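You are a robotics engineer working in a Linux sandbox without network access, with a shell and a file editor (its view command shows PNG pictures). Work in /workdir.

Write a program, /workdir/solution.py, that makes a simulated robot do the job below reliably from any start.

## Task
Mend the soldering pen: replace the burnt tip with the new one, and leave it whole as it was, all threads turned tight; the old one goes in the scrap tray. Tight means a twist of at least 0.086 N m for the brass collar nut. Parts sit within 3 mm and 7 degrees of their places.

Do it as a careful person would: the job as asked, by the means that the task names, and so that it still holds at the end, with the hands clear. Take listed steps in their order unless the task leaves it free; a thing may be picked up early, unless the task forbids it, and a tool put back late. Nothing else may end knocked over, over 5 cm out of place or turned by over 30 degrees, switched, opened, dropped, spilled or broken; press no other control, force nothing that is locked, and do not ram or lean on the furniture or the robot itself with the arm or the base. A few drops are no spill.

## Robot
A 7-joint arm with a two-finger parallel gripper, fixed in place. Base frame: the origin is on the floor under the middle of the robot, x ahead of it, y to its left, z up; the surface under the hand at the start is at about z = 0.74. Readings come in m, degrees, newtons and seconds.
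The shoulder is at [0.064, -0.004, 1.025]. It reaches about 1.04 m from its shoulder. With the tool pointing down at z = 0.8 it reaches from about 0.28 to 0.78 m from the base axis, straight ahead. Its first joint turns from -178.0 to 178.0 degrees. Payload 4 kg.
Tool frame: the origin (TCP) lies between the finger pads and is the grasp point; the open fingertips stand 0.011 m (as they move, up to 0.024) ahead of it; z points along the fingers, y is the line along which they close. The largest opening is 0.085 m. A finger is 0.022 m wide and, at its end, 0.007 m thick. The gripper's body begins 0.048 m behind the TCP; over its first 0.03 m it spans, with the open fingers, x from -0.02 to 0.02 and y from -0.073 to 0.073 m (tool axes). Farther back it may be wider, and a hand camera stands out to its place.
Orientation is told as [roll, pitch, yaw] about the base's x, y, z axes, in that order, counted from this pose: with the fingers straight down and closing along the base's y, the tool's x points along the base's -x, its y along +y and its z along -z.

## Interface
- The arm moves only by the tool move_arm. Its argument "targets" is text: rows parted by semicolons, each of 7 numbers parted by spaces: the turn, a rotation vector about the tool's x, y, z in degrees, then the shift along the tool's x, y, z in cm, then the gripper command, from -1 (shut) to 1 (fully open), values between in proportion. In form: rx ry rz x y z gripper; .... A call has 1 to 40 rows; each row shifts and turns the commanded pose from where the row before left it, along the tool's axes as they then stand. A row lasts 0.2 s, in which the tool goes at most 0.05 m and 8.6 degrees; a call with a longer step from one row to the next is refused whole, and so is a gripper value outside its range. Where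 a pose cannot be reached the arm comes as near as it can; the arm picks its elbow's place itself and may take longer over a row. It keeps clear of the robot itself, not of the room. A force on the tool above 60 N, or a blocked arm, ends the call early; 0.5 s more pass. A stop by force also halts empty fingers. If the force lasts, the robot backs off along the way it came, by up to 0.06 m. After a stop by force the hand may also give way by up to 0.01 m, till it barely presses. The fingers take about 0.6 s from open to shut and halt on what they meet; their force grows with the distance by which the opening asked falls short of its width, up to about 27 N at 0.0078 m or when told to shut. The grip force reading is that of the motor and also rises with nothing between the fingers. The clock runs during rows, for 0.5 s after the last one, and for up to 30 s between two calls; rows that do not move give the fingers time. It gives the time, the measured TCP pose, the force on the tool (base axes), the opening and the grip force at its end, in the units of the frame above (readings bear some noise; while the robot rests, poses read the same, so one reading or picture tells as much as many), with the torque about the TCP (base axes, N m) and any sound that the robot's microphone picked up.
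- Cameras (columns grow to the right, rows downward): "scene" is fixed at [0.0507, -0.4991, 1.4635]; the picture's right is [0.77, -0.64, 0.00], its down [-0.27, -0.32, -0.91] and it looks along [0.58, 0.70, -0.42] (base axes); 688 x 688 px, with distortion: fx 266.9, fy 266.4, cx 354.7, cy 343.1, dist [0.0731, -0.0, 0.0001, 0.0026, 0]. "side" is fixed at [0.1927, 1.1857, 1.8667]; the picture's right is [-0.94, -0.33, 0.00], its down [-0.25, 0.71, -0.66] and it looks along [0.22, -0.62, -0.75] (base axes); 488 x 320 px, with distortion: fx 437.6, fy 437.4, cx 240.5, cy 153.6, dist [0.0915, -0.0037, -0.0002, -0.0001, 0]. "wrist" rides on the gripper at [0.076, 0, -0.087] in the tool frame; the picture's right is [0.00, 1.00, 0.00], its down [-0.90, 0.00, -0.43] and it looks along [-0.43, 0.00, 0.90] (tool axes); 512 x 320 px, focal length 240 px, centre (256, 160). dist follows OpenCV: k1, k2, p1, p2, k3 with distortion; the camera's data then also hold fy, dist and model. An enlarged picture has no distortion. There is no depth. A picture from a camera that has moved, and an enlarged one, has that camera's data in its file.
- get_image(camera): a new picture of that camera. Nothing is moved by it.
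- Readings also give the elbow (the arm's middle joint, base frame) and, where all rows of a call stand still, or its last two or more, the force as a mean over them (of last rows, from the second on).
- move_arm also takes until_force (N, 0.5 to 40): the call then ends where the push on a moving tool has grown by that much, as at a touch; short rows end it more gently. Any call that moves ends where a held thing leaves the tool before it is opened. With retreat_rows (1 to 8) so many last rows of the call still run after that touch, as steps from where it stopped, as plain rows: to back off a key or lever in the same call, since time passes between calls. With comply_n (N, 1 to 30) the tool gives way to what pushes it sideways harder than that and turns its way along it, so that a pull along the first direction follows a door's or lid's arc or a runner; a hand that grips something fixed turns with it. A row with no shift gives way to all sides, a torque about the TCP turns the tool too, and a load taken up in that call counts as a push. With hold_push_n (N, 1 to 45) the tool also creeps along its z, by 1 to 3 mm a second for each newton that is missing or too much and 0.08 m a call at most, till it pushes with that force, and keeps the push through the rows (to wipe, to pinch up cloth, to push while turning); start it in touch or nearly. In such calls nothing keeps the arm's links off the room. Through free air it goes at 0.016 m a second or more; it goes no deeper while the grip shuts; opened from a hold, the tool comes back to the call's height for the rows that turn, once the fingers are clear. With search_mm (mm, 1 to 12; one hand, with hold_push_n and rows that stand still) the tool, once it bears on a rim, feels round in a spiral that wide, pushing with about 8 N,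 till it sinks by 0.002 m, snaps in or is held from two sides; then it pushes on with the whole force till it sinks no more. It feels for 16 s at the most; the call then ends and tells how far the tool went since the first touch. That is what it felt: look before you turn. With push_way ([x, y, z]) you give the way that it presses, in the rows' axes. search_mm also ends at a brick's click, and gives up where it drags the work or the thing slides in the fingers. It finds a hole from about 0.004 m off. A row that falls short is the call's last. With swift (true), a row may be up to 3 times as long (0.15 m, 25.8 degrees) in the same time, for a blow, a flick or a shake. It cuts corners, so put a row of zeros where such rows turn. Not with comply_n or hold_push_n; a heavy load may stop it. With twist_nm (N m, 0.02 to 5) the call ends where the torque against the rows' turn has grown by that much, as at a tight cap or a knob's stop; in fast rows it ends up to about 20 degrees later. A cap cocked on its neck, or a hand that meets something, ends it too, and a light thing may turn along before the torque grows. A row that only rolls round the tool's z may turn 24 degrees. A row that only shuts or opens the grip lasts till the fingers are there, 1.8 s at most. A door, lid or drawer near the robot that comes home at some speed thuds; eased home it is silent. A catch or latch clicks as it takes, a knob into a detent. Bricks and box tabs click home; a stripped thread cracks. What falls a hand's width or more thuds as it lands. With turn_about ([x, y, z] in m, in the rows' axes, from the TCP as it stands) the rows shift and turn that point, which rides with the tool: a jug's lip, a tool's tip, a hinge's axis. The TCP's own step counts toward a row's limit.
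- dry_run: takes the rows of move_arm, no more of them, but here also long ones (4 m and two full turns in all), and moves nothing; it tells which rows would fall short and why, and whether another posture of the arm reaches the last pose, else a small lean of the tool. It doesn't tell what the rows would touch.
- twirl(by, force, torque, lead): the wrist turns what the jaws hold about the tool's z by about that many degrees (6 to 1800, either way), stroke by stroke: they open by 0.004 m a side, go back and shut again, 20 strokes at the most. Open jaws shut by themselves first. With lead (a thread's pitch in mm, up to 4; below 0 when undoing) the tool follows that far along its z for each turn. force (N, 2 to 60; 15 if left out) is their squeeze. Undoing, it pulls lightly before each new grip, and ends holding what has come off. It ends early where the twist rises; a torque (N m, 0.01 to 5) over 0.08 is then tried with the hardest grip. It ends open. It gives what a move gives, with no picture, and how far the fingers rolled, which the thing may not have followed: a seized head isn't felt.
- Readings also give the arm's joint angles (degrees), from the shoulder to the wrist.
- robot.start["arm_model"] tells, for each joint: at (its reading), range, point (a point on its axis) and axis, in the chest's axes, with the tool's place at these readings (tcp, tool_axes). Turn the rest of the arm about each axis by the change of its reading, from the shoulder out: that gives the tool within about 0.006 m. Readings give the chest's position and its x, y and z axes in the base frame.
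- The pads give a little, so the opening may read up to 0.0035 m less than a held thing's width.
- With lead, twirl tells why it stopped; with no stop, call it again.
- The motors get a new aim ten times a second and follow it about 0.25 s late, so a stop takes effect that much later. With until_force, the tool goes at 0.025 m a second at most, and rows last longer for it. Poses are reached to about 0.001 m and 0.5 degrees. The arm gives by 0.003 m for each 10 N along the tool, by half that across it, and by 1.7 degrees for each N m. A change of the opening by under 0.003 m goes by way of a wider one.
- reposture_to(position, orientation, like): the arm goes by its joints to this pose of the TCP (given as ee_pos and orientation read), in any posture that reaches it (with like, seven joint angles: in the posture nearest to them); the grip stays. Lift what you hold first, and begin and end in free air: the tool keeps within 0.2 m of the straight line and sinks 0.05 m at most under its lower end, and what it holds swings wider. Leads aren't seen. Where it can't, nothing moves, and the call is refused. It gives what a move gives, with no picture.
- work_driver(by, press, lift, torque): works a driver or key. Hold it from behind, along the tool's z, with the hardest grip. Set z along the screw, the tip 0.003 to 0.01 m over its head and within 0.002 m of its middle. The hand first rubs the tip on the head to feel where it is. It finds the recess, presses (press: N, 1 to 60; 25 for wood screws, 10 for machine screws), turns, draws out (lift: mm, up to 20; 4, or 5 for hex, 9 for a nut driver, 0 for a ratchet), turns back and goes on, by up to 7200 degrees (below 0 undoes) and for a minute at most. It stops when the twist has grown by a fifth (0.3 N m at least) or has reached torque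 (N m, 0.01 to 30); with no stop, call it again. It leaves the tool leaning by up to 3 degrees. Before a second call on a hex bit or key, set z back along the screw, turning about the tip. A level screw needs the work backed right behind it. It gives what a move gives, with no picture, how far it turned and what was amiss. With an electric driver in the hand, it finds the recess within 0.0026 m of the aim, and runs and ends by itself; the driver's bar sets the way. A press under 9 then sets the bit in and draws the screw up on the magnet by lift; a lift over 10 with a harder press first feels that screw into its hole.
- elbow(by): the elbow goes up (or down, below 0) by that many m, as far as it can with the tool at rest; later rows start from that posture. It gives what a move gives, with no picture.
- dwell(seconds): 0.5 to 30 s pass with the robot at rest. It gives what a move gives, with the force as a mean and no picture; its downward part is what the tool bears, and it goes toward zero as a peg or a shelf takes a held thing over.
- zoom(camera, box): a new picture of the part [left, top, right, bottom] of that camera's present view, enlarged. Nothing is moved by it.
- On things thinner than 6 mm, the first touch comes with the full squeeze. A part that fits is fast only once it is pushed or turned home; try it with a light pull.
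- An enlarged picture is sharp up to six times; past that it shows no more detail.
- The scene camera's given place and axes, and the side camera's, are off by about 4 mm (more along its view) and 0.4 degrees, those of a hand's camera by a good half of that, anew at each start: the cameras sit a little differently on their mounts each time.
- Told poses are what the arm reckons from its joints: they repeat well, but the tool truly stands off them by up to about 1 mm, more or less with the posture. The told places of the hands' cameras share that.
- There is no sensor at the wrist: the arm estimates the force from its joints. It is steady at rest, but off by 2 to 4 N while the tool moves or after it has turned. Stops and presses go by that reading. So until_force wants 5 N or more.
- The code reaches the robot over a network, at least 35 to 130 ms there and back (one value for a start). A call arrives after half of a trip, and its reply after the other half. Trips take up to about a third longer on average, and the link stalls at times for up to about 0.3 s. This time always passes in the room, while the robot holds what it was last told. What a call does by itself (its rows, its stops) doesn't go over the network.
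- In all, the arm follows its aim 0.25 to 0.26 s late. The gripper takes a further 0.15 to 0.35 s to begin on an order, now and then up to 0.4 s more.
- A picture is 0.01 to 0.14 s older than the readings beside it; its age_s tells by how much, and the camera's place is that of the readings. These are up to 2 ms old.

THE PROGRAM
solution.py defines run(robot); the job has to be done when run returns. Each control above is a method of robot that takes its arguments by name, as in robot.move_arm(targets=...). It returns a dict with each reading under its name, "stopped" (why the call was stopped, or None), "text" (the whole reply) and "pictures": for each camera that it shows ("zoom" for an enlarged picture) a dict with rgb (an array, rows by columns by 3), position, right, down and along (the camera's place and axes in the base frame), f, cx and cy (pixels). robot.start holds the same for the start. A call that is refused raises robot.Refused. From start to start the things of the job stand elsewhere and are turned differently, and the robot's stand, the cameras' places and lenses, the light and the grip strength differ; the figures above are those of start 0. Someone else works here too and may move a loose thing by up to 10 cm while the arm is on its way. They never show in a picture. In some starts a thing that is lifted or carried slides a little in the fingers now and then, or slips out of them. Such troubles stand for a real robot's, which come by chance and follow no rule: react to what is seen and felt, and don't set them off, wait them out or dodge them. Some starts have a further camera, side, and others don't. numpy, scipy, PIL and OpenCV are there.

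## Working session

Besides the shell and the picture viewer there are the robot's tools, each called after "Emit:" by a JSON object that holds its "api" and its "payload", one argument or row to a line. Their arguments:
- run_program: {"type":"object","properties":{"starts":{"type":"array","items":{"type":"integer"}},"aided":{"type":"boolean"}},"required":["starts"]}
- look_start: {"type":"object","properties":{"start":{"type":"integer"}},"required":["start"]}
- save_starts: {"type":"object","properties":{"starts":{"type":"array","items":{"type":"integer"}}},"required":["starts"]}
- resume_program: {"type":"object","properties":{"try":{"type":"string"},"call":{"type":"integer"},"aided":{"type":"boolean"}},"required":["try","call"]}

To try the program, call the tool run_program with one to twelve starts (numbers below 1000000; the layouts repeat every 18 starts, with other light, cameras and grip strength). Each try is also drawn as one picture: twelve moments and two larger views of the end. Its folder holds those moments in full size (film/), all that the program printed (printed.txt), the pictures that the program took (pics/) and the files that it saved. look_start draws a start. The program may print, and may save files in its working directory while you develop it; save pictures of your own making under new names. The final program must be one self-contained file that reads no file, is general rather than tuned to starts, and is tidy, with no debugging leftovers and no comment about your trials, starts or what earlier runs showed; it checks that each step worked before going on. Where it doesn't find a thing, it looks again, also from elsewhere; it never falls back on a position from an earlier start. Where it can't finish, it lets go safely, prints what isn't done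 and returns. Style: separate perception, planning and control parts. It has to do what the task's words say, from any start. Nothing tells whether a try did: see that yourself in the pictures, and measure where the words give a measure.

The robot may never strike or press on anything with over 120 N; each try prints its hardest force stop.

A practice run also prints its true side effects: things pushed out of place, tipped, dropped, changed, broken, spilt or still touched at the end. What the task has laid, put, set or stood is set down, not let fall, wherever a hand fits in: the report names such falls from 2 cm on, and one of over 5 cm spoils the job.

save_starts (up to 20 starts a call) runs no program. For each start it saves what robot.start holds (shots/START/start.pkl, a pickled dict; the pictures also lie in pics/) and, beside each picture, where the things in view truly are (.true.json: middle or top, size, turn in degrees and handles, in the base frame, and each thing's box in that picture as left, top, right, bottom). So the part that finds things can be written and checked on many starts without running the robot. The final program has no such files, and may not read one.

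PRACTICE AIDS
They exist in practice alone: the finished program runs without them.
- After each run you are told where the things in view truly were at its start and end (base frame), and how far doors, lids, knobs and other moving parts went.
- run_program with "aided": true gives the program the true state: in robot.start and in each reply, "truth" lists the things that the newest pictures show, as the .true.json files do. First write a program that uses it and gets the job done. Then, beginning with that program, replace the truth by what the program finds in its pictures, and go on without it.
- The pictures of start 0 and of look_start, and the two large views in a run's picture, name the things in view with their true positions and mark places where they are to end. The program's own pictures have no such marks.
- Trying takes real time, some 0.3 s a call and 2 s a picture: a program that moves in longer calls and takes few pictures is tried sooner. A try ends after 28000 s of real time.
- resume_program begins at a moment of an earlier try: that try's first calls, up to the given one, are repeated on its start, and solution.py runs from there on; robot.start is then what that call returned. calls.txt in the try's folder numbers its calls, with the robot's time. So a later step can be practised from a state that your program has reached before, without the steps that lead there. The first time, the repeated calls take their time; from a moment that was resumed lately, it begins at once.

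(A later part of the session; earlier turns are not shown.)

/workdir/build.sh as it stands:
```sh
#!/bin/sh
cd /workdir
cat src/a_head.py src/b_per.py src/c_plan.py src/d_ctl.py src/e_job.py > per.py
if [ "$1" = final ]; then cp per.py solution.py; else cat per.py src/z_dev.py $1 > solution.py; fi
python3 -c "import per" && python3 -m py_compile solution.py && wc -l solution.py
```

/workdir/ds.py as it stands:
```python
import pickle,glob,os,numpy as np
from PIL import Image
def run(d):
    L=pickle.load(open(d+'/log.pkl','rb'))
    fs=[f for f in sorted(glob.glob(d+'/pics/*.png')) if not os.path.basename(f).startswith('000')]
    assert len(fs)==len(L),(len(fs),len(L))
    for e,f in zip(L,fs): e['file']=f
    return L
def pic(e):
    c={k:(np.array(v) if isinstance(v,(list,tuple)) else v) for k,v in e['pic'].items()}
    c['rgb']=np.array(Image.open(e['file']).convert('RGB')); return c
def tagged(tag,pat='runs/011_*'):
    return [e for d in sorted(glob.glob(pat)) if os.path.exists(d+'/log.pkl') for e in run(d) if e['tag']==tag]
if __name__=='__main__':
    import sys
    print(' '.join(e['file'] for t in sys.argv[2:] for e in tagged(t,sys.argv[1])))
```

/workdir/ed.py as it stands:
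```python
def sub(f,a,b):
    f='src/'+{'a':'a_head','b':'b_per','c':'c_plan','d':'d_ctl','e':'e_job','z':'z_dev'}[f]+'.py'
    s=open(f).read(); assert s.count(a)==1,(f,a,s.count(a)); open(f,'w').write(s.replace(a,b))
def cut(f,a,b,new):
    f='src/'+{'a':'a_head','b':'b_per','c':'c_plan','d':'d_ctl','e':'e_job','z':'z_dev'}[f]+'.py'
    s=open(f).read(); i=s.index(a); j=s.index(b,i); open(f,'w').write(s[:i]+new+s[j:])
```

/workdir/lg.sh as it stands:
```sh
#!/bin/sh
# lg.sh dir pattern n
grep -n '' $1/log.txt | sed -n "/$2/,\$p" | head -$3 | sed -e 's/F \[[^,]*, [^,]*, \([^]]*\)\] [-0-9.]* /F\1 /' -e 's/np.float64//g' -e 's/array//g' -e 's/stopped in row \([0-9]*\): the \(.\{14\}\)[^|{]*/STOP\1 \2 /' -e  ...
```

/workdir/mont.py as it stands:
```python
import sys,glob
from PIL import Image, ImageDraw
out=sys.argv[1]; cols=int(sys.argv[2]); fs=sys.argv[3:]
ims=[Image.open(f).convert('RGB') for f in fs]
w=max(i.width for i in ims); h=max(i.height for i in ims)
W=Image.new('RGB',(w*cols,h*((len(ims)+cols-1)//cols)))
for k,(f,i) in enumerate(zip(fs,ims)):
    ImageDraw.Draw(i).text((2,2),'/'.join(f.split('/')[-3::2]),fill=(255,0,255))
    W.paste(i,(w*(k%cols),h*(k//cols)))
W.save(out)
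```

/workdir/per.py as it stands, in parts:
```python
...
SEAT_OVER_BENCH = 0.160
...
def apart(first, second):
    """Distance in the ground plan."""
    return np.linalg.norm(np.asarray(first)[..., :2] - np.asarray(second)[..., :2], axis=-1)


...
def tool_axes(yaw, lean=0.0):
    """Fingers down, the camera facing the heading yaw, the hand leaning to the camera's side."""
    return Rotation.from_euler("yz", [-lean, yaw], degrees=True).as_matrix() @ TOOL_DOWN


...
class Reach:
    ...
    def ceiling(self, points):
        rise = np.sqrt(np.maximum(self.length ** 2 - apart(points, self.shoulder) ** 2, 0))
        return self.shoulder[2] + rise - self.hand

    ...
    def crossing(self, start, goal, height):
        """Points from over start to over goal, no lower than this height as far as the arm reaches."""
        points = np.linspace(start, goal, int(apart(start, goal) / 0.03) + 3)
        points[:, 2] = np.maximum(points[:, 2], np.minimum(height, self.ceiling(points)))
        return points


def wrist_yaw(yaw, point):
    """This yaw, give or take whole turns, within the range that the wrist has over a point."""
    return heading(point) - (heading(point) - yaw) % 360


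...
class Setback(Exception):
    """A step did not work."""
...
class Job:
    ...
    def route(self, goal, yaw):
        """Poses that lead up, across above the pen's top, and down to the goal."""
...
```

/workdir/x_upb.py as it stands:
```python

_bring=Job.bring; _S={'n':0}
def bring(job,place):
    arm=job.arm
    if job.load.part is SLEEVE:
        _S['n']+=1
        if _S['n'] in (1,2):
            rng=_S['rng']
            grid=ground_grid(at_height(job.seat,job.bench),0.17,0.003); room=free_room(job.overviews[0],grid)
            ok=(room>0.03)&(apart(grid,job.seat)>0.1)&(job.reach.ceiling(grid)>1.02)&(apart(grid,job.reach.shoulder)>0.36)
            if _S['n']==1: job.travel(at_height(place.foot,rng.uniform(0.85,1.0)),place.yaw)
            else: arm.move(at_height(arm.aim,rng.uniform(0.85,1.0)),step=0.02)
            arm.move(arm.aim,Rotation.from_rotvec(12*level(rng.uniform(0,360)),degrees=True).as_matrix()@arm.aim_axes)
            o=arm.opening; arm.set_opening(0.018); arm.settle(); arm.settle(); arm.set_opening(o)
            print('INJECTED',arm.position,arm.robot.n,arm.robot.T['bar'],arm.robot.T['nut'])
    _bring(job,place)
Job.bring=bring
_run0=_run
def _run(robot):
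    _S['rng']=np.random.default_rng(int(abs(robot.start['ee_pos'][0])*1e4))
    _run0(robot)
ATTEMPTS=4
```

Emit:
{"api": "run_program", "payload": {
  "starts": [0,1,2,3,6,7,9,11],
  "aided": true
}}

```text
start 0: the program ran to its end; ended at 580 s after 381 calls; force stops 0; side effects: none; picture: runs/042_start0/film.png
truly, at the start (base frame, m): new tip middle [0.461, 0.588, 0.772], turned -84.0 degrees; steel barrel middle [0.5, 0.45, 0.902], turned -90.0 degrees; brass collar nut middle [0.5, 0.45, 0.875], turned -90.0 degrees; scrap top [0.395, 0.442, 0.744], turned -178.0 degrees; yellow patch plug middle [0.335, 0.124, 0.746], turned 0.0 degrees; blue patch plug middle [0.382, 0.134, 0.746], turned 0.0 degrees; red patch plug middle [0.476, 0.137, 0.746], turned 0.0 degrees; scrap tray middle [0.395, 0.442, 0.749], turned -178.0 degrees
truly, at the end (base frame, m): new tip middle [0.5, 0.45, 0.922], turned -97.0 degrees; steel barrel middle [0.5, 0.45, 0.902], turned -17.0 degrees; brass collar nut middle [0.5, 0.45, 0.875], turned 139.0 degrees; burnt tip middle [0.394, 0.437, 0.748], turned -69.0 degrees; scrap top [0.396, 0.444, 0.744], turned -178.0 degrees; scrap tray middle [0.396, 0.444, 0.749], turned -178.0 degrees; blue patch plug middle [0.382, 0.134, 0.746], turned 0.0 degrees; red patch plug middle [0.476, 0.137, 0.746], turned 0.0 degrees; yellow patch plug middle [0.335, 0.124, 0.746], turned 0.0 degrees; wooden tip rest middle [0.531, 0.595, 0.751], turned -84.0 degrees
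INJECTED [0.5005 0.3363 0.8516] 131 ([0.497, 0.329, 0.766], 13.0, 0) ([0.497, 0.329, 0.746], -153.0, 0)
Setback while trying to take off the barrel: the barrel is not seen standing in its place.
INJECTED [0.4985 0.3295 0.9497] 236 ([0.487, 0.334, 0.766], 28.0, 0) ([0.487, 0.334, 0.746], -157.0, 0)
Setback while trying to put the barrel back: the barrel is not in the fingers.
end t 579.6 calls 381

start 1: the program ran to its end; ended at 558 s after 374 calls; force stops 0; side effects: none; picture: runs/042_start1/film.png
truly, at the start (base frame, m): new tip middle [0.308, 0.626, 0.772], turned -100.0 degrees; steel barrel middle [0.45, 0.45, 0.902], turned -90.0 degrees; brass collar nut middle [0.45, 0.45, 0.875], turned -90.0 degrees; scrap top [0.416, 0.284, 0.744], turned -115.0 degrees; yellow patch plug middle [0.285, 0.124, 0.746], turned 0.0 degrees; blue patch plug middle [0.332, 0.134, 0.746], turned 0.0 degrees; scrap tray middle [0.416, 0.284, 0.749], turned -115.0 degrees
truly, at the end (base frame, m): new tip middle [0.45, 0.45, 0.922], turned -118.0 degrees; steel barrel middle [0.45, 0.451, 0.902], turned -104.0 degrees; brass collar nut middle [0.45, 0.45, 0.875], turned 33.0 degrees; burnt tip middle [0.407, 0.279, 0.748], turned -91.0 degrees; scrap top [0.415, 0.284, 0.744], turned -115.0 degrees; scrap tray middle [0.415, 0.284, 0.749], turned -115.0 degrees; blue patch plug middle [0.332, 0.134, 0.746], turned 0.0 degrees; red patch plug middle [0.426, 0.137, 0.746], turned 0.0 degrees; yellow patch plug middle [0.285, 0.124, 0.746], turned 0.0 degrees; wooden tip rest middle [0.377, 0.614, 0.751], turned -100.0 degrees; tip leaflet middle [0.711, 0.438, 0.873], turned -93.0 degrees
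INJECTED [0.3594 0.4947 0.9669] 131 ([0.359, 0.486, 0.766], 26.0, 0) ([0.359, 0.486, 0.746], 174.0, 0)
Setback while trying to take off the barrel: the barrel is not seen standing in its place.
INJECTED [0.3584 0.487  0.929 ] 229 ([0.361, 0.484, 0.766], -23.0, 0) ([0.362, 0.485, 0.746], 135.0, 0)
Setback while trying to put the barrel back: the barrel is not in the fingers.
end t 558.4 calls 374

start 2: the program ran to its end; ended at 538 s after 369 calls; force stops 0; side effects: none; picture: runs/042_start2/film.png
truly, at the start (base frame, m): new tip middle [0.504, 0.52, 0.772], turned -109.0 degrees; steel barrel middle [0.55, 0.4, 0.902], turned -90.0 degrees; brass collar nut middle [0.55, 0.4, 0.875], turned -90.0 degrees; burnt tip middle [0.55, 0.4, 0.922], turned -90.0 degrees; scrap top [0.513, 0.235, 0.744], turned -126.0 degrees
truly, at the end (base frame, m): new tip middle [0.55, 0.4, 0.922], turned -124.0 degrees; steel barrel middle [0.55, 0.4, 0.902], turned -22.0 degrees; brass collar nut middle [0.55, 0.4, 0.875], turned -44.0 degrees; burnt tip middle [0.504, 0.237, 0.748], turned -104.0 degrees; scrap top [0.513, 0.235, 0.744], turned -126.0 degrees; scrap tray middle [0.513, 0.235, 0.749], turned -126.0 degrees; wooden tip rest middle [0.57, 0.497, 0.751], turned -109.0 degrees; blue patch plug middle [0.432, 0.084, 0.746], turned 0.0 degrees; red patch plug middle [0.526, 0.087, 0.746], turned 0.0 degrees; yellow patch plug middle [0.385, 0.074, 0.746], turned 0.0 degrees
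INJECTED [0.4646 0.4495 0.9747] 131 ([0.454, 0.45, 0.766], 33.0, 0) ([0.454, 0.449, 0.746], 60.0, 0)
Setback while trying to take off the barrel: the barrel is not seen standing in its place.
INJECTED [0.4554 0.4485 0.8558] 226 ([0.453, 0.455, 0.766], 44.0, 0) ([0.453, 0.454, 0.746], 55.0, 0)
Setback while trying to put the barrel back: the barrel is not in the fingers.
end t 538.3 calls 369

start 3: the program ran to its end; ended at 784 s after 460 calls; force stops 1, the hardest at 73 N; side effects: none; picture: runs/042_start3/film.png
truly, at the start (base frame, m): new tip middle [0.382, 0.323, 0.772], turned -67.0 degrees; steel barrel middle [0.5, 0.25, 0.902], turned -90.0 degrees; brass collar nut middle [0.5, 0.25, 0.875], turned -90.0 degrees; scrap top [0.476, 0.098, 0.744], turned -99.0 degrees
truly, at the end (base frame, m): new tip middle [0.5, 0.25, 0.922], turned -79.0 degrees; steel barrel middle [0.5, 0.251, 0.902], turned 102.0 degrees; brass collar nut middle [0.5, 0.25, 0.875], turned -131.0 degrees; burnt tip middle [0.477, 0.107, 0.748], turned 18.0 degrees; scrap top [0.477, 0.098, 0.744], turned -99.0 degrees; scrap tray middle [0.477, 0.098, 0.749], turned -99.0 degrees; wooden tip rest middle [0.446, 0.35, 0.751], turned -67.0 degrees; tip leaflet middle [0.748, 0.228, 0.873], turned -99.0 degrees; blue patch plug middle [0.382, -0.066, 0.746], turned 0.0 degrees
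INJECTED [0.4007 0.2357 0.9038] 131 ([0.411, 0.257, 0.748], -8.0, 96) ([0.408, 0.236, 0.75], 173.0, 91)
Setback while trying to take off the barrel: the barrel is not seen standing in its place.
Setback while trying to stand the barrel up: the arm did not get there (stopped in row 31: the force on the tool passed its limit at 73 N (the readings are from after the stop); the commanded pose is now the measured one).
Setback while trying to stand the barrel up: the barrel is not seen lying there.
INJECTED [0.4275 0.0152 0.8886] 311 ([0.418, 0.015, 0.766], 147.0, 0) ([0.418, 0.015, 0.746], -63.0, 0)
Setback while trying to put the barrel back: the barrel is not in the fingers.
end t 784.3 calls 460

start 6: the program ran to its end; ended at 653 s after 412 calls; force stops 0; side effects: none; picture: runs/042_start6/film.png
truly, at the start (base frame, m): new tip middle [0.465, 0.458, 0.772], turned -71.0 degrees; steel barrel middle [0.6, 0.4, 0.902], turned -90.0 degrees; brass collar nut middle [0.6, 0.4, 0.875], turned -90.0 degrees; scrap top [0.582, 0.227, 0.744], turned -71.0 degrees; yellow patch plug middle [0.435, 0.074, 0.746], turned 0.0 degrees; blue patch plug middle [0.482, 0.084, 0.746], turned 0.0 degrees; scrap tray middle [0.582, 0.227, 0.749], turned -71.0 degrees
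truly, at the end (base frame, m): new tip middle [0.6, 0.4, 0.922], turned -81.0 degrees; steel barrel middle [0.599, 0.4, 0.902], turned 152.0 degrees; brass collar nut middle [0.6, 0.4, 0.875], turned -112.0 degrees; burnt tip middle [0.571, 0.223, 0.748], turned -101.0 degrees; scrap top [0.581, 0.227, 0.744], turned -71.0 degrees; scrap tray middle [0.581, 0.227, 0.749], turned -71.0 degrees; wooden tip rest middle [0.531, 0.48, 0.751], turned -71.0 degrees; blue patch plug middle [0.482, 0.084, 0.746], turned 0.0 degrees; yellow patch plug middle [0.435, 0.074, 0.746], turned 0.0 degrees; red patch plug middle [0.576, 0.087, 0.746], turned 0.0 degrees
INJECTED [0.5181 0.3399 0.861 ] 131 ([0.518, 0.35, 0.766], 16.0, 0) ([0.518, 0.35, 0.746], 137.0, 0)
Setback while trying to take off the barrel: the barrel is not seen standing in its place.
INJECTED [0.5183 0.35   0.9802] 226 ([0.512, 0.315, 0.748], -14.0, 96) ([0.517, 0.339, 0.75], 170.0, 90)
Setback while trying to put the barrel back: the barrel is not in the fingers.
end t 652.6 calls 412

start 7: the program ran to its end; ended at 819 s after 519 calls; force stops 0; side effects: none; picture: runs/042_start7/film.png
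truly, at the start (base frame, m): new tip middle [0.452, 0.327, 0.772], turned -87.0 degrees; steel barrel middle [0.55, 0.25, 0.902], turned -90.0 degrees; brass collar nut middle [0.55, 0.25, 0.875], turned -90.0 degrees; scrap top [0.535, 0.078, 0.744], turned -97.0 degrees
truly, at the end (base frame, m): new tip middle [0.55, 0.25, 0.922], turned -84.0 degrees; steel barrel middle [0.551, 0.25, 0.902], turned -125.0 degrees; brass collar nut middle [0.55, 0.25, 0.875], turned 26.0 degrees; burnt tip middle [0.523, 0.08, 0.748], turned -112.0 degrees; scrap top [0.536, 0.078, 0.744], turned -97.0 degrees; wooden tip rest middle [0.522, 0.331, 0.751], turned -87.0 degrees; scrap tray middle [0.536, 0.078, 0.749], turned -97.0 degrees; tip leaflet middle [0.766, 0.213, 0.873], turned -86.0 degrees; blue patch plug middle [0.432, -0.066, 0.746], turned 0.0 degrees
INJECTED [0.4606 0.2042 0.8593] 161 ([0.456, 0.208, 0.766], -6.0, 0) ([0.456, 0.208, 0.746], 149.0, 0)
Setback while trying to take off the barrel: the barrel is not seen standing in its place.
Setback while trying to put the burnt tip in the scrap tray: the part slipped out of the fingers.
INJECTED [0.4566 0.2079 0.9183] 332 ([0.496, 0.181, 0.748], 75.0, 96) ([0.478, 0.192, 0.75], -119.0, 91)
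Setback while trying to put the barrel back: the barrel is not in the fingers.
end t 818.5 calls 519

start 9: the program ran to its end; ended at 541 s after 372 calls; force stops 0; side effects: none; picture: runs/042_start9/film.png
truly, at the start (base frame, m): new tip middle [0.312, 0.514, 0.772], turned -77.0 degrees; steel barrel middle [0.4, 0.4, 0.902], turned -90.0 degrees; brass collar nut middle [0.4, 0.4, 0.875], turned -90.0 degrees; scrap top [0.287, 0.291, 0.744], turned -77.0 degrees; scrap tray middle [0.287, 0.291, 0.749], turned -77.0 degrees
truly, at the end (base frame, m): new tip middle [0.4, 0.4, 0.922], turned -89.0 degrees; steel barrel middle [0.4, 0.4, 0.902], turned -61.0 degrees; brass collar nut middle [0.4, 0.4, 0.875], turned -16.0 degrees; burnt tip middle [0.281, 0.285, 0.748], turned -72.0 degrees; scrap top [0.287, 0.291, 0.744], turned -77.0 degrees; scrap tray middle [0.287, 0.291, 0.749], turned -77.0 degrees; wooden tip rest middle [0.381, 0.53, 0.751], turned -76.0 degrees; blue patch plug middle [0.282, 0.084, 0.746], turned 0.0 degrees; red patch plug middle [0.376, 0.087, 0.746], turned 0.0 degrees; yellow patch plug middle [0.235, 0.074, 0.746], turned 0.0 degrees; tip leaflet middle [0.667, 0.38, 0.873], turned -83.0 degrees
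INJECTED [0.4119 0.2948 0.8667] 129 ([0.406, 0.302, 0.766], -22.0, 0) ([0.406, 0.301, 0.746], 50.0, 0)
Setback while trying to take off the barrel: the barrel is not seen standing in its place.
INJECTED [0.406  0.3023 0.8564] 227 ([0.411, 0.294, 0.766], -30.0, 0) ([0.411, 0.294, 0.746], 40.0, 0)
Setback while trying to put the barrel back: the barrel is not in the fingers.
end t 541.4 calls 372

start 11: the program ran to its end; ended at 829 s after 501 calls; force stops 0; side effects: none; picture: runs/042_start11/film.png
truly, at the start (base frame, m): new tip middle [0.441, 0.479, 0.772], turned -100.0 degrees; steel barrel middle [0.6, 0.35, 0.902], turned -90.0 degrees; brass collar nut middle [0.6, 0.35, 0.875], turned -90.0 degrees; scrap top [0.584, 0.224, 0.744], turned -127.0 degrees
truly, at the end (base frame, m): new tip middle [0.601, 0.35, 0.922], turned -118.0 degrees; steel barrel middle [0.6, 0.35, 0.902], turned -121.0 degrees; brass collar nut middle [0.6, 0.35, 0.875], turned 29.0 degrees; burnt tip middle [0.579, 0.236, 0.748], turned -144.0 degrees; scrap top [0.584, 0.224, 0.744], turned -127.0 degrees; scrap tray middle [0.584, 0.224, 0.749], turned -127.0 degrees; wooden tip rest middle [0.51, 0.466, 0.751], turned -101.0 degrees; blue patch plug middle [0.482, 0.034, 0.746], turned 0.0 degrees; yellow patch plug middle [0.435, 0.024, 0.746], turned 0.0 degrees; red patch plug middle [0.576, 0.037, 0.746], turned 0.0 degrees; tip leaflet middle [0.825, 0.348, 0.873], turned -89.0 degrees
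INJECTED [0.5198 0.1235 0.8949] 131 ([0.53, 0.14, 0.748], -36.0, 96) ([0.516, 0.119, 0.75], 146.0, 90)
Setback while trying to take off the barrel: the barrel is not seen standing in its place.
INJECTED [0.438  0.273  0.9391] 271 ([0.484, 0.291, 0.748], -65.0, 96) ([0.46, 0.287, 0.75], 99.0, 90)
Setback while trying to put the barrel back: the barrel is not in the fingers.
Setback while trying to stand the barrel up: the part slipped out of the fingers.
Setback while trying to put the barrel back: the barrel slid down in the fingers.
end t 829.2 calls 501
```

```bash
cd /workdir && ./lg.sh runs/042_start3 '## stand_up' 44 210; echo; grep -B8 -A1 'held thing lef' runs/042_start11/log.txt | cut -c1-280 | sed -e 's/  */ /g'; grep 'held thing lef' runs/042_start7/log.txt | cut -c1-300
```

```text
219:## stand_up barrel [0.4109 0.2584 0.74 ] 
220:## route [0.4429 0.2632 1.1102] -7.2806528766964504 
221:146 move 234.8 [0.4427, 0.2636, 1.1094] [0.1, -0.2, -7.5] F1.6 w 0.0344 0.1 [-20, 8, 132] 
222:## search room to stand the barrel up [0.4997 0.2501 0.9 ] 
223:147 get_image 
224: > choose_swing (([0.3497, 0.2201, 0.74 ]), (131.5848974877259))
225:## sight_lying barrel [0.4109 0.2584 0.74 ] 
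226:## come_beside_pen [0.4109 0.2584 0.84 ] -5.833423644232532 
227:## route [0.4109 0.2584 0.84 ] -5.833423644232532 
228:148 move 238.3 [0.4108, 0.2585, 0.8392] [-0.1, -0.1, -6.0] F1.5 w 0.0344 0.0 [-16, 13, 126] 
229:149 dwel 239.4 [0.4109, 0.2584, 0.8395] [-0.1, -0.2, -6.0] F1.5 w 0.0344 0.0 [-16, 13, 126] 
230:150 zoom [172, 92, 338, 196] 
231: > locate_lying (([0.4107, 0.2582, 0.74 ]), (81.97641901952605), (0.6027404622383921))
232:## shift_lying barrel [0.4148 0.2869 0.74 ] 81.97641901952605 [0.3497 0.2201 0.74 ] 131.5848974877259 
233:## come_beside_pen [0.4106 0.2572 0.8135] -278.023580980474 
234:## route [0.4106 0.2572 0.8135] -278.023580980474 
235:151 move 248.6 [0.4207, 0.2861, 0.82] [8.6, 3.4, 156.7] F-4.8 w 0.0344 0.0 [42, -25, -42] STOP31 force on the t {'stops so far': '1, the hardest at 73 N'} | old ([0.5, 0.25, 0.922], -11.0, 0)
236:!! come_beside_pen Setback('the arm did not get there (STOP31 force on the t 
237:!! shift_lying Setback('the arm did not get there (STOP31 force on the t 
238:## free_hand 
239:## examine barrel [0.4177 0.2701 0.74 ] 
240:## route [0.348 0.2763 1. ] 0.44973092555933647 
241:152 move 256.6 [0.346, 0.2719, 1.0002] [2.7, -0.5, -1.2] F1.6 w 0.0344 0.1 [8, -4, 140] {'stops so far': '1, the hardest at 73 N'} | old ([0.5, 0.25, 0.922], 3.0, 0)
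242:153 dwel 257.7 [0.3462, 0.2722, 0.9994] [2.7, -0.5, -1.2] F2.0 w 0.0344 0.0 [8, -4, 140] {'stops so far': '1, the hardest at 73 N'} 
243:154 zoom [188, 110, 306, 184] 
244: > locate_upright (([0.3995, 0.2502, 0.74 ]), (0.27925239166897803))
245: > locate_lying (([0.4111, 0.2582, 0.74 ]), (82.21454951625455), (0.6483510866838622))
246:## stand_up barrel [0.4111 0.2582 0.74 ] 
247:## route [0.4429 0.2632 1.1102] -7.2806528766964504 
248:155 move 263.9 [0.439, 0.2509, 1.1101] [2.5, -0.3, -8.8] F1.5 w 0.0344 0.0 [14, -6, 143] {'stops so far': '1, the hardest at 73 N'} 
249:## search room to stand the barrel up [0.4997 0.2501 0.9 ] 
250:156 get_image 
251: > choose_swing (([0.3497, 0.2201, 0.74 ]), (131.5848974877259))
252:## sight_lying barrel [0.4111 0.2582 0.74 ] 
253:## come_beside_pen [0.4111 0.2582 0.84 ] -5.873631833425613 
254:## route [0.4111 0.2582 0.84 ] -5.873631833425613 
255:157 move 267.2 [0.4101, 0.2598, 0.8399] [2.4, -0.4, -7.5] F1.7 w 0.0344 0.0 [10, -10, 146] {'stops so far': '1, the hardest at 73 N'} 
256:158 dwel 268.3 [0.4106, 0.2594, 0.8397] [2.5, -0.4, -7.5] F1.2 w 0.0344 0.0 [10, -10, 146] {'stops so far': '1, the hardest at 73 N'} 
257:159 zoom [166, 92, 331, 196] 
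258: > locate_lying (([0.4109, 0.2583, 0.74 ]), (81.88731641805406), (0.6002417074222075))
259:## shift_lying barrel [0.415 0.287 0.74 ] 81.88731641805406 [0.3497 0.2201 0.74 ] 131.5848974877259 
260:## come_beside_pen [0.4108 0.2573 0.8135] -278.11268358194593 
261:## route [0.4108 0.2573 0.8135] -278.11268358194593 
262:160 move 279.2 [0.4105, 0.2602, 0.8143] [-0.4, -2.6, 80.4] F-0.7 w 0.0344 0.0 [73, -62, -79] {'stops so far': '1, the hardest at 73 N'} | old ([0.5, 0.249, 0.922], 80.0, 1)

## route [0.482 0.2897 0.8137] 11.179647987633853 
292 move 480.0 [0.4821, 0.2902, 0.8141] [0.1, 0.0, 11.2] F [0.6, 0.7, -0.5] 0.31 w 0.034 0.0 [6, -6, 162] 
## pinch barrel 
293 move 481.2 [0.4821, 0.2903, 0.8143] [0.1, 0.0, 11.2] F [0.3, 0.9, -0.3] 0.29 w 0.0229 0.1 [6, -6, 162] 
294 move 482.0 [0.4821, 0.2907, 0.7945] [0.1, 0.0, 11.2] F [-0.3, 2.1, -0.1] 0.06 w 0.0229 0.0 [2, -2, 159] 
295 dwel 483.1 [0.4821, 0.2904, 0.7943] [0.1, 0.0, 11.2] F [0.7, 0.7, -0.8] 0.07 w 0.0229 0.0 [2, -3, 159] 
296 move 485.3 [0.4826, 0.2899, 0.7641] [0.1, 0.0, 11.2] F [-1.3, 0.7, 0.6] 0.04 w 0.0229 0.0 [2, -2, 159] 6 
297 move 486.5 [0.4825, 0.2899, 0.7644] [0.0, 0.0, 11.2] F [-2.5, 0.5, 2.1] 0.03 w 0.0105 16.3 [2, -2, 159] | bar ([0.484, 0.291, 0.748], -64.0, 96) | nut ([0.46, 0.286, 0.751], 107.0, 93)
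298 move 488.8 [0.4828, 0.2896, 0.794] [0.1, 0.0, 11.2] F [-1.7, 1.0, -0.8] 0.09 w 0.0057 0.1 [2, -2, 158] stopped in row 6: the held thing left the tool; the commande | bar ([0.485, 0.293, 0.748], -60.0, 96) | nut ([0.463, 0.287, 0.75], 101.0, 90)
!! pinch Slipped('the part slipped out of the fingers')
187 move 291.5 [0.5341, 0.0988, 1.0194] [0.2, -0.1, -27.5] F [0.9, 0.2, -0.9] -0.09 w 0.0 16.0 [5, -2, 143]  stopped in row 18: the held thing left the tool; the command {'heard': 'thud, thud'}  | old ([0.517, 0.154, 0.744], -115.0, 90)
```

```bash
cd /workdir && cat > e4.py <<'E'
from ed import sub, cut
cut('e','    def route','    def unwind','''    def route(self, goal, yaw):
        """Poses that lead up, across above the pen's top, and down to the goal; no wide turn is made low down."""
        if goal[2] > self.reach.ceiling(goal):
            raise Setback("the place is out of the arm's reach")
        start, yaw, seat_height = self.arm.aim, wrist_yaw(yaw, goal), self.bench + SEAT_OVER_BENCH
        room_to_turn = abs(yaw - self.arm.yaw) < 25 or min(start[2], goal[2]) > seat_height - 0.01
        if apart(start, goal) < 0.005 and room_to_turn:
            points = np.linspace(start, goal, 3)
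        else:
            points = self.reach.crossing(start, goal, seat_height + 0.12)
            if self.seat is not None and (points[apart(points, self.seat) < 0.075, 2] < seat_height + 0.08).any():
                raise Setback("the arm cannot pass high enough over the pen")
        poses = [(point, tool_axes(angle)) for point, angle in zip(points, np.linspace(self.arm.yaw, yaw, len(points)))]
        return [poses[0], *poses, poses[-1], (goal, tool_axes(yaw))]

''')
E
python3 e4.py && sed -i 's/from_rotvec(12\*level/from_rotvec(28*level/' x_upb.py && ./build.sh x_upb.py
```

```text
1437 solution.py
```

Emit:
{"api": "run_program", "payload": {
  "starts": [0,1,2,3,4,9,10,12],
  "aided": true
}}

```text
start 0: the program ran to its end; ended at 599 s after 399 calls; force stops 0; side effects: none; picture: runs/043_start0/film.png
truly, at the start (base frame, m): new tip middle [0.461, 0.588, 0.772], turned -84.0 degrees; steel barrel middle [0.5, 0.45, 0.902], turned -90.0 degrees; brass collar nut middle [0.5, 0.45, 0.875], turned -90.0 degrees; scrap top [0.395, 0.442, 0.744], turned -178.0 degrees; yellow patch plug middle [0.335, 0.124, 0.746], turned 0.0 degrees; blue patch plug middle [0.382, 0.134, 0.746], turned 0.0 degrees; red patch plug middle [0.476, 0.137, 0.746], turned 0.0 degrees; scrap tray middle [0.395, 0.442, 0.749], turned -178.0 degrees
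truly, at the end (base frame, m): new tip middle [0.5, 0.45, 0.922], turned -101.0 degrees; steel barrel middle [0.5, 0.45, 0.902], turned -64.0 degrees; brass collar nut middle [0.5, 0.45, 0.875], turned 84.0 degrees; burnt tip middle [0.391, 0.435, 0.748], turned -74.0 degrees; scrap top [0.395, 0.441, 0.744], turned -178.0 degrees; scrap tray middle [0.395, 0.441, 0.749], turned -178.0 degrees; blue patch plug middle [0.382, 0.134, 0.746], turned 0.0 degrees; red patch plug middle [0.476, 0.137, 0.746], turned 0.0 degrees; yellow patch plug middle [0.335, 0.124, 0.746], turned 0.0 degrees; wooden tip rest middle [0.531, 0.595, 0.751], turned -85.0 degrees
INJECTED [0.5008 0.3349 0.8522] 131 ([0.493, 0.319, 0.766], -14.0, 0) ([0.492, 0.319, 0.746], 156.0, 0)
Setback while trying to take off the barrel: the barrel is not seen standing in its place.
INJECTED [0.4931 0.3196 0.9488] 229 ([0.474, 0.331, 0.766], 25.0, 0) ([0.474, 0.331, 0.746], -166.0, 0)
Setback while trying to put the barrel back: the barrel is not in the fingers.
end t 598.6 calls 399

start 1: the program ran to its end; ended at 528 s after 346 calls; force stops 0; side effects: none; picture: runs/043_start1/film.png
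truly, at the start (base frame, m): new tip middle [0.308, 0.626, 0.772], turned -100.0 degrees; steel barrel middle [0.45, 0.45, 0.902], turned -90.0 degrees; brass collar nut middle [0.45, 0.45, 0.875], turned -90.0 degrees; scrap top [0.416, 0.284, 0.744], turned -115.0 degrees; yellow patch plug middle [0.285, 0.124, 0.746], turned 0.0 degrees; blue patch plug middle [0.332, 0.134, 0.746], turned 0.0 degrees; scrap tray middle [0.416, 0.284, 0.749], turned -115.0 degrees
truly, at the end (base frame, m): new tip middle [0.45, 0.45, 0.922], turned -118.0 degrees; steel barrel middle [0.449, 0.45, 0.902], turned -59.0 degrees; brass collar nut middle [0.45, 0.45, 0.875], turned 59.0 degrees; burnt tip middle [0.408, 0.287, 0.748], turned -91.0 degrees; scrap top [0.416, 0.284, 0.744], turned -115.0 degrees; scrap tray middle [0.416, 0.284, 0.749], turned -115.0 degrees; blue patch plug middle [0.332, 0.134, 0.746], turned 0.0 degrees; red patch plug middle [0.426, 0.137, 0.746], turned 0.0 degrees; yellow patch plug middle [0.285, 0.124, 0.746], turned 0.0 degrees; wooden tip rest middle [0.377, 0.614, 0.751], turned -100.0 degrees; tip leaflet middle [0.711, 0.438, 0.873], turned -93.0 degrees
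Setback while trying to take off the barrel: the arm did not get there (out of reach, approached as far as the arm can).
end t 527.5 calls 346

start 2: the program ran to its end; ended at 535 s after 370 calls; force stops 1, the hardest at 77 N; side effects: none; picture: runs/043_start2/film.png
truly, at the start (base frame, m): new tip middle [0.504, 0.52, 0.772], turned -109.0 degrees; steel barrel middle [0.55, 0.4, 0.902], turned -90.0 degrees; brass collar nut middle [0.55, 0.4, 0.875], turned -90.0 degrees; burnt tip middle [0.55, 0.4, 0.922], turned -90.0 degrees; scrap top [0.513, 0.235, 0.744], turned -126.0 degrees
truly, at the end (base frame, m): new tip middle [0.551, 0.4, 0.922], turned -117.0 degrees; steel barrel middle [0.55, 0.399, 0.902], turned -71.0 degrees; brass collar nut middle [0.55, 0.4, 0.875], turned 86.0 degrees; burnt tip middle [0.504, 0.242, 0.748], turned -112.0 degrees; scrap top [0.513, 0.234, 0.744], turned -126.0 degrees; scrap tray middle [0.513, 0.234, 0.749], turned -126.0 degrees; wooden tip rest middle [0.57, 0.497, 0.751], turned -109.0 degrees; blue patch plug middle [0.432, 0.084, 0.746], turned 0.0 degrees; red patch plug middle [0.526, 0.087, 0.746], turned 0.0 degrees; yellow patch plug middle [0.385, 0.074, 0.746], turned 0.0 degrees
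Setback while trying to take off the barrel: the barrel slid down in the fingers.
end t 535.5 calls 370

start 3: the program ran to its end; ended at 557 s after 360 calls; force stops 0; side effects: none; picture: runs/043_start3/film.png
truly, at the start (base frame, m): new tip middle [0.382, 0.323, 0.772], turned -67.0 degrees; steel barrel middle [0.5, 0.25, 0.902], turned -90.0 degrees; brass collar nut middle [0.5, 0.25, 0.875], turned -90.0 degrees; scrap top [0.476, 0.098, 0.744], turned -99.0 degrees
truly, at the end (base frame, m): new tip middle [0.5, 0.25, 0.922], turned -77.0 degrees; steel barrel middle [0.5, 0.25, 0.902], turned -79.0 degrees; brass collar nut middle [0.5, 0.25, 0.875], turned -10.0 degrees; burnt tip middle [0.469, 0.105, 0.748], turned -124.0 degrees; scrap top [0.476, 0.098, 0.744], turned -99.0 degrees; scrap tray middle [0.476, 0.098, 0.749], turned -99.0 degrees; wooden tip rest middle [0.446, 0.351, 0.751], turned -67.0 degrees; tip leaflet middle [0.74, 0.229, 0.873], turned -100.0 degrees; blue patch plug middle [0.382, -0.066, 0.746], turned 0.0 degrees; red patch plug middle [0.476, -0.063, 0.746], turned 0.0 degrees
Setback while trying to take off the barrel: the barrel slid down in the fingers.
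INJECTED [0.4982 0.2417 0.9144] 133 ([0.5, 0.25, 0.902], -79.0, 0) ([0.5, 0.25, 0.881], 24.0, 0)
end t 557.4 calls 360

start 4: the program ran to its end; ended at 835 s after 457 calls; force stops 0; side effects: none; picture: runs/043_start4/film.png
truly, at the start (base frame, m): new tip middle [0.352, 0.4, 0.772], turned -80.0 degrees; steel barrel middle [0.45, 0.3, 0.902], turned -90.0 degrees; brass collar nut middle [0.45, 0.3, 0.875], turned -90.0 degrees; burnt tip middle [0.45, 0.3, 0.922], turned -90.0 degrees; scrap top [0.369, 0.194, 0.744], turned -107.0 degrees; wooden tip rest middle [0.421, 0.411, 0.751], turned -80.0 degrees; scrap tray middle [0.369, 0.194, 0.749], turned -107.0 degrees
truly, at the end (base frame, m): new tip middle [0.352, 0.4, 0.772], turned -80.0 degrees; steel barrel middle [0.455, 0.066, 0.749], turned -28.0 degrees; brass collar nut middle [0.45, 0.055, 0.751], turned 156.0 degrees; burnt tip middle [0.45, 0.3, 0.922], turned -90.0 degrees; scrap top [0.369, 0.194, 0.744], turned -107.0 degrees; white patch plug middle [0.379, -0.166, 0.744], turned 0.0 degrees; red patch lead middle [0.426, -0.185, 0.743]; blue patch lead middle [0.332, -0.185, 0.743]; black patch plug middle [0.473, -0.163, 0.746], turned 0.0 degrees; yellow patch lead middle [0.285, -0.26, 0.742]; white patch lead middle [0.379, -0.335, 0.742]; red patch plug middle [0.426, -0.357, 0.746], turned 0.0 degrees; blue patch plug middle [0.332, -0.354, 0.746], turned 0.0 degrees; black patch lead middle [0.473, -0.335, 0.743]; red patch plug middle [0.426, -0.013, 0.746], turned 0.0 degrees; blue patch plug middle [0.332, -0.016, 0.746], turned 0.0 degrees
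INJECTED [0.4326 0.0658 0.9273] 131 ([0.455, 0.066, 0.749], -27.0, 98) ([0.451, 0.055, 0.751], 156.0, 92)
Setback while trying to take off the barrel: the barrel is not seen standing in its place.
Setback while trying to stand the barrel up: the barrel is not seen lying there.
Setback while trying to stand the barrel up: the fingers missed the lying barrel.
Setback while trying to stand the barrel up: the barrel is not seen lying there.
Setback while trying to stand the barrel up: the fingers missed the lying barrel.
Setback while trying to take off the barrel: the barrel was not found.
Setback while trying to stand the barrel up: the barrel is not seen lying there.
Setback while trying to stand the barrel up: the barrel is not seen lying there.
Setback while trying to stand the barrel up: the barrel is not seen lying there.
Setback while trying to take off the barrel: the barrel was not found.
Setback while trying to stand the barrel up: the barrel is not seen lying there.
Setback while trying to stand the barrel up: the fingers missed the lying barrel.
Setback while trying to stand the barrel up: the fingers missed the lying barrel.
Setback while trying to stand the barrel up: the barrel is not seen lying there.
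Setback while trying to stand the barrel up: the barrel is not seen lying there.
Setback while trying to stand the barrel up: the fingers missed the lying barrel.
Setback while trying to take off the barrel: the barrel was not found.
Not done: take off the barrel; put the burnt tip in the scrap tray; fit the new tip; put the barrel back; tighten the collar nut
end t 834.5 calls 457

start 9: the program ran to its end; ended at 538 s after 366 calls; force stops 0; side effects: none; picture: runs/043_start9/film.png
truly, at the start (base frame, m): new tip middle [0.312, 0.514, 0.772], turned -77.0 degrees; steel barrel middle [0.4, 0.4, 0.902], turned -90.0 degrees; brass collar nut middle [0.4, 0.4, 0.875], turned -90.0 degrees; scrap top [0.287, 0.291, 0.744], turned -77.0 degrees; scrap tray middle [0.287, 0.291, 0.749], turned -77.0 degrees
truly, at the end (base frame, m): new tip middle [0.4, 0.399, 0.922], turned -89.0 degrees; steel barrel middle [0.4, 0.399, 0.902], turned -62.0 degrees; brass collar nut middle [0.4, 0.4, 0.875], turned -39.0 degrees; burnt tip middle [0.284, 0.285, 0.748], turned -73.0 degrees; scrap top [0.287, 0.29, 0.744], turned -77.0 degrees; scrap tray middle [0.287, 0.29, 0.749], turned -77.0 degrees; wooden tip rest middle [0.381, 0.53, 0.751], turned -77.0 degrees; blue patch plug middle [0.282, 0.084, 0.746], turned 0.0 degrees; red patch plug middle [0.376, 0.087, 0.746], turned 0.0 degrees; yellow patch plug middle [0.235, 0.074, 0.746], turned 0.0 degrees; tip leaflet middle [0.667, 0.38, 0.873], turned -83.0 degrees
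INJECTED [0.4121 0.288  0.8663] 131 ([0.398, 0.302, 0.766], -20.0, 0) ([0.397, 0.302, 0.746], 44.0, 0)
Setback while trying to take off the barrel: the barrel is not seen standing in its place.
INJECTED [0.398  0.3014 0.8566] 226 ([0.408, 0.282, 0.766], 4.0, 0) ([0.408, 0.282, 0.746], 59.0, 0)
Setback while trying to put the barrel back: the barrel is not in the fingers.
end t 537.9 calls 366

start 10: the program ran to its end; ended at 607 s after 359 calls; force stops 0; side effects: none; picture: runs/043_start10/film.png
truly, at the start (base frame, m): new tip middle [0.375, 0.536, 0.772], turned -79.0 degrees; steel barrel middle [0.45, 0.4, 0.902], turned -90.0 degrees; brass collar nut middle [0.45, 0.4, 0.875], turned -90.0 degrees; scrap top [0.348, 0.272, 0.744], turned -90.0 degrees; scrap tray middle [0.348, 0.272, 0.749], turned -90.0 degrees; blue patch plug middle [0.332, 0.084, 0.746], turned 0.0 degrees; yellow patch plug middle [0.285, 0.074, 0.746], turned 0.0 degrees
truly, at the end (base frame, m): new tip middle [0.375, 0.536, 0.772], turned -79.0 degrees; steel barrel middle [0.388, 0.16, 0.748], turned -155.0 degrees; brass collar nut middle [0.399, 0.137, 0.75], turned 27.0 degrees; burnt tip middle [0.451, 0.4, 0.922], turned -91.0 degrees; scrap top [0.348, 0.272, 0.744], turned -90.0 degrees; red patch lead middle [0.426, -0.085, 0.743]; white patch plug middle [0.379, -0.066, 0.744], turned 0.0 degrees; black patch plug middle [0.473, -0.063, 0.746], turned 0.0 degrees; blue patch lead middle [0.332, -0.085, 0.743]; white patch lead middle [0.379, -0.235, 0.742]; red patch plug middle [0.426, -0.257, 0.746], turned 0.0 degrees; black patch lead middle [0.473, -0.235, 0.743]; yellow patch lead middle [0.285, -0.16, 0.742]; blue patch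 plug middle [0.332, -0.254, 0.746], turned 0.0 degrees; red patch plug middle [0.426, 0.087, 0.746], turned 0.0 degrees; blue patch plug middle [0.332, 0.084, 0.746], turned 0.0 degrees
INJECTED [0.3653 0.458  0.9639] 131 ([0.363, 0.404, 0.748], -15.0, 96) ([0.368, 0.426, 0.75], 168.0, 90)
Setback while trying to take off the barrel: the barrel is not seen standing in its place.
Setback while trying to stand the barrel up: the barrel is not seen lying there.
Setback while trying to stand the barrel up: the barrel is not seen lying there.
Setback while trying to stand the barrel up: the barrel is not seen lying there.
Setback while trying to take off the barrel: the barrel was not found.
Setback while trying to stand the barrel up: the barrel is not seen lying there.
Setback while trying to stand the barrel up: the barrel is not seen lying there.
Setback while trying to stand the barrel up: the barrel is not seen lying there.
Setback while trying to stand the barrel up: the barrel is not seen lying there.
Setback while trying to take off the barrel: the barrel was not found.
Setback while trying to stand the barrel up: the barrel is not seen lying there.
Setback while trying to stand the barrel up: the barrel is not seen lying there.
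Setback while trying to stand the barrel up: the barrel is not seen lying there.
Setback while trying to stand the barrel up: the barrel is not seen lying there.
Setback while trying to take off the barrel: the barrel was not found.
Not done: take off the barrel; put the burnt tip in the scrap tray; fit the new tip; put the barrel back; tighten the collar nut
end t 607.1 calls 359

start 12: the program ran to its end; ended at 423 s after 270 calls; force stops 0; side effects: none; picture: runs/043_start12/film.png
truly, at the start (base frame, m): new tip middle [0.396, 0.461, 0.772], turned -87.0 degrees; steel barrel middle [0.45, 0.3, 0.902], turned -90.0 degrees; brass collar nut middle [0.45, 0.3, 0.875], turned -90.0 degrees; burnt tip middle [0.45, 0.3, 0.922], turned -90.0 degrees; scrap top [0.439, 0.167, 0.744], turned -68.0 degrees
truly, at the end (base frame, m): new tip middle [0.396, 0.461, 0.772], turned -87.0 degrees; steel barrel middle [0.377, 0.395, 0.749], turned 126.0 degrees; brass collar nut middle [0.382, 0.402, 0.751], turned 138.0 degrees; burnt tip middle [0.45, 0.3, 0.922], turned -79.0 degrees; scrap top [0.439, 0.167, 0.744], turned -68.0 degrees; scrap tray middle [0.439, 0.167, 0.749], turned -68.0 degrees; wooden tip rest middle [0.466, 0.464, 0.751], turned -87.0 degrees
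INJECTED [0.377  0.3784 0.9747] 131 ([0.377, 0.395, 0.749], 126.0, 94) ([0.382, 0.402, 0.751], 138.0, 93)
Setback while trying to take off the barrel: the barrel is not seen standing in its place.
Setback while trying to take off the barrel: the barrel was not found where the hand can take it.
Setback while trying to take off the barrel: the barrel was not found.
Setback while trying to take off the barrel: the barrel was not found where the hand can take it.
Not done: take off the barrel; put the burnt tip in the scrap tray; fit the new tip; put the barrel back; tighten the collar nut
end t 422.8 calls 270
```

```bash
cd /workdir && grep -B5 -A1 'force on the tool' runs/043_start2/log.txt | head -9 | cut -c1-230 | sed -e 's/  */ /g'; echo;  ./lg.sh runs/043_start10 '## stand_up' 44 230 | grep -v '## route\|dwel\|come_beside'
```

```text
114 move 183.6 [0.5504, 0.3989, 0.9139] [-0.1, -0.2, -92.2] F [2.9, 0.0, -0.9] -0.02 w 0.011 19.5 [10, -8, 53] 
115 move 184.6 [0.5504, 0.3989, 0.9139] [-0.1, -0.2, -92.2] F [3.0, 0.1, -0.8] -0.01 w 0.0182 0.1 [10, -8, 53] 
116 move 185.5 [0.5501, 0.3988, 0.914] [0.0, -0.2, -114.4] F [0.4, 1.0, -0.6] -0.14 w 0.0182 0.0 [14, -11, 32] 
117 move 187.2 [0.5504, 0.3989, 0.9142] [0.0, -0.2, -114.3] F [0.4, 0.8, -0.2] -0.02 w 0.0106 15.4 [14, -11, 32] 
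## work_free 
118 move 188.5 [0.5504, 0.3988, 0.9201] [0.0, -0.1, -114.3] F [0.7, 0.1, -2.5] -0.12 w 0.0106 15.5 [14, -11, 32] 6 stopped in row 4: the force on the tool changed by as much a | bar ([0.55, 0.4, 0.908], -90.0, 0)
119 move 189.4 [0.5501, 0.3985, 0.9203] [0.1, 0.0, -89.2] F [1.5, -0.1, -6.8] -0.12 w 0.0103 15.5 [8, -6, 55] | bar ([0.55, 0.399, 0.908], -66.0, 0) | nut ([0.55, 0.4, 0.881], 117.0, 0) | old ([0.55, 0.4, 0.922], -90.0, 1)
--
## search bare spot on the bench [0.5507 0.3988 0.8998] 

219:## stand_up barrel [0.3633 0.4071 0.7389] 
221:146 move 223.9 [0.3936, 0.3988, 1.11] [0.1, -0.1, 7.8] F2.0 w 0.0335 0.0 [-11, 6, 134] 
222:## search room to stand the barrel up [0.4495 0.4005 0.8989] 
223:147 get_image 
224: > choose_swing (([0.3895, 0.1555, 0.7389]), (116.70188739169812))
225:## sight_lying barrel [0.3633 0.4071 0.7389] 
228:148 move 227.4 [0.3631, 0.4075, 0.8396] [0.0, 0.1, 10.4] F3.4 w 0.0335 0.0 [-10, 8, 130] 
230:150 zoom [173, 94, 341, 199] 
231: > locate_lying (([0.363 , 0.4071, 0.7389]), (258.15208348000283), (0.45343070917981676))
232:## shift_lying barrel [0.357 0.3787 0.7389] 258.15208348000283 [0.3895 0.1555 0.7389] 116.70188739169812 
235:151 move 237.4 [0.3633, 0.4088, 0.8128] [-0.1, 0.0, -101.6] F1.6 w 0.0335 0.1 [11, -10, 34] 
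236:## pinch barrel 
237:152 move 238.3 [0.3632, 0.4086, 0.8125] [-0.1, 0.0, -101.6] F1.8 w 0.0238 0.0 [11, -10, 34] 
238:153 move 239.1 [0.3636, 0.4086, 0.7925] [-0.2, 0.0, -101.6] F3.0 w 0.0238 0.0 [11, -11, 34] 
240:155 move 242.2 [0.3626, 0.408, 0.763] [-0.1, 0.0, -101.6] F2.1 w 0.0238 0.0 [10, -11, 34] 6 
241:156 move 243.4 [0.3635, 0.4078, 0.7633] [-0.1, 0.1, -101.7] F2.6 w 0.0104 18.4 [10, -11, 34] | bar ([0.363, 0.404, 0.748], -14.0, 96) | nut ([0.368, 0.425, 0.751], 167.0, 92)
242:157 move 245.2 [0.363, 0.4077, 0.7923] [-0.1, 0.0, -101.6] F-3.0 w 0.0104 18.2 [10, -10, 34] | bar ([0.363, 0.403, 0.777], -14.0, 96) | nut ([0.368, 0.427, 0.778], 165.0, 95)
244:158 move 253.7 [0.3889, 0.1557, 0.9913] [0.0, 0.1, 116.9] F0.5 w 0.0104 18.7 [49, -11, -75] | bar ([0.387, 0.159, 0.975], -156.0, 96) | nut ([0.398, 0.138, 0.977], 23.0, 95)
245:159 move 257.1 [0.3895, 0.1554, 0.7924] [0.1, 0.2, 116.9] F-0.9 w 0.0104 18.9 [33, -35, -54] | bar ([0.388, 0.159, 0.777], -156.0, 96) | nut ([0.399, 0.138, 0.778], 23.0, 95)
246:## set_down [0.3895 0.1555 0.7624] 
247:160 move 257.8 [0.3896, 0.1546, 0.7826] [0.0, 0.1, 116.9] F-1.6 w 0.0104 18.6 [32, -36, -52] | bar ([0.388, 0.159, 0.767], -156.0, 96) | nut ([0.399, 0.137, 0.768], 23.0, 95)
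249:162 move 261.2 [0.389, 0.1555, 0.7636] [0.0, 0.1, 116.9] F1.5 w 0.0104 18.9 [28, -39, -50] 6 STOP8 force on the t | bar ([0.388, 0.16, 0.748], -156.0, 96) | nut ([0.399, 0.137, 0.75], 27.0, 90)
250:163 move 262.4 [0.389, 0.1555, 0.7636] [0.0, 0.1, 116.9] F0.6 w 0.0335 0.0 [28, -39, -50] | bar ([0.388, 0.16, 0.748], -155.0, 96)
251:164 move 263.7 [0.3894, 0.1556, 0.8428] [-0.1, 0.1, 116.9] F-1.4 w 0.0335 0.1 [39, -28, -60] 
252:## sight_lying barrel [0.3877 0.1591 0.7389] 
255:165 move 272.3 [0.3881, 0.1594, 0.9112] [0.3, 0.2, -15.9] F2.6 w 0.0335 0.0 [17, -7, 146] 
256:166 move 273.2 [0.3881, 0.1588, 0.8385] [0.3, 0.2, -15.9] F3.9 w 0.0335 0.0 [13, -10, 149] 
258:168 zoom [172, 94, 340, 199] 
259: > locate_lying (([0.386 , 0.1498, 0.7389]), (113.4408419467695), (0.3247879068259813))
260:!! sight_lying Setback('the barrel is not seen lying there')
261:## free_hand 
262:## changed_spots barrel 
```

```bash
cd /workdir && grep -B4 -A1 'passed its' runs/043_start2/log.txt | head -7 | sed -e 's/  */ /g' | cut -c1-250; python3 - <<'E'
import ds,os
fs=[]
for d,k in (('043_start10',3),('043_start4',3),('043_start12',3)):
    L=[e for e in ds.run('runs/'+d) if e['tag'].endswith(('sight_lying','examine'))]
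    print(d,[(e['n'],e['tag'][-8:]) for e in L[:8]])
    fs+=[e['file'] for e in L[:k]]
os.system('python3 mont.py /tmp/a.png 3 '+' '.join(fs))
E
```

```text
126 get_image 
## bare_spot_in 
 > choose_parking [0.4517 0.3838 0.7398]
## put Place(foot=array([0.4517, 0.3838, 0.7398]), depth=0.007, yaw=np.float64(2.3511367683766267)) 
127 move 201.8 [0.5531, 0.3994, 0.9225] [-10.4, 0.4, -91.9] F [-6.2, 2.1, -8.9] 0.16 w 0.0141 30.3 [-2, -5, 52] stopped in row 6: the force on the tool passed its limit at {'stops so far': '1, the hardest at 77 N'} | bar ([0.551, 0.4, 0.916], -69.0, 
!! put Setback('the arm did not get there (stopped in row 6: the force on the tool passed its limit at 77 N (the readings are from after the stop); the commanded pose is now the measured one)')
128 move 203.0 [0.5535, 0.3996, 0.9303] [-9.6, 1.0, -91.9] F [-5.8, -0.7, -1.1] -0.04 w 0.0133 21.9 [-2, -5, 52] 6 stopped in row 3: the force on the tool changed by as much a {'stops so far': '1, the hardest at 77 N'} | bar ([0.551, 0.4, 0.917], -69
043_start10 [(145, '/examine'), (150, 'ht_lying'), (168, 'ht_lying'), (174, '/examine'), (179, 'ht_lying'), (182, '/examine'), (187, 'ht_lying'), (224, '/examine')]
043_start4 [(145, '/examine'), (150, 'ht_lying'), (153, '/examine'), (156, '/examine'), (159, '/examine'), (162, '/examine'), (165, '/examine'), (170, 'ht_lying')]
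043_start12 [(145, '/examine'), (151, '/examine'), (154, '/examine'), (157, '/examine'), (189, '/examine'), (195, '/examine'), (198, '/examine'), (235, '/examine')]
```

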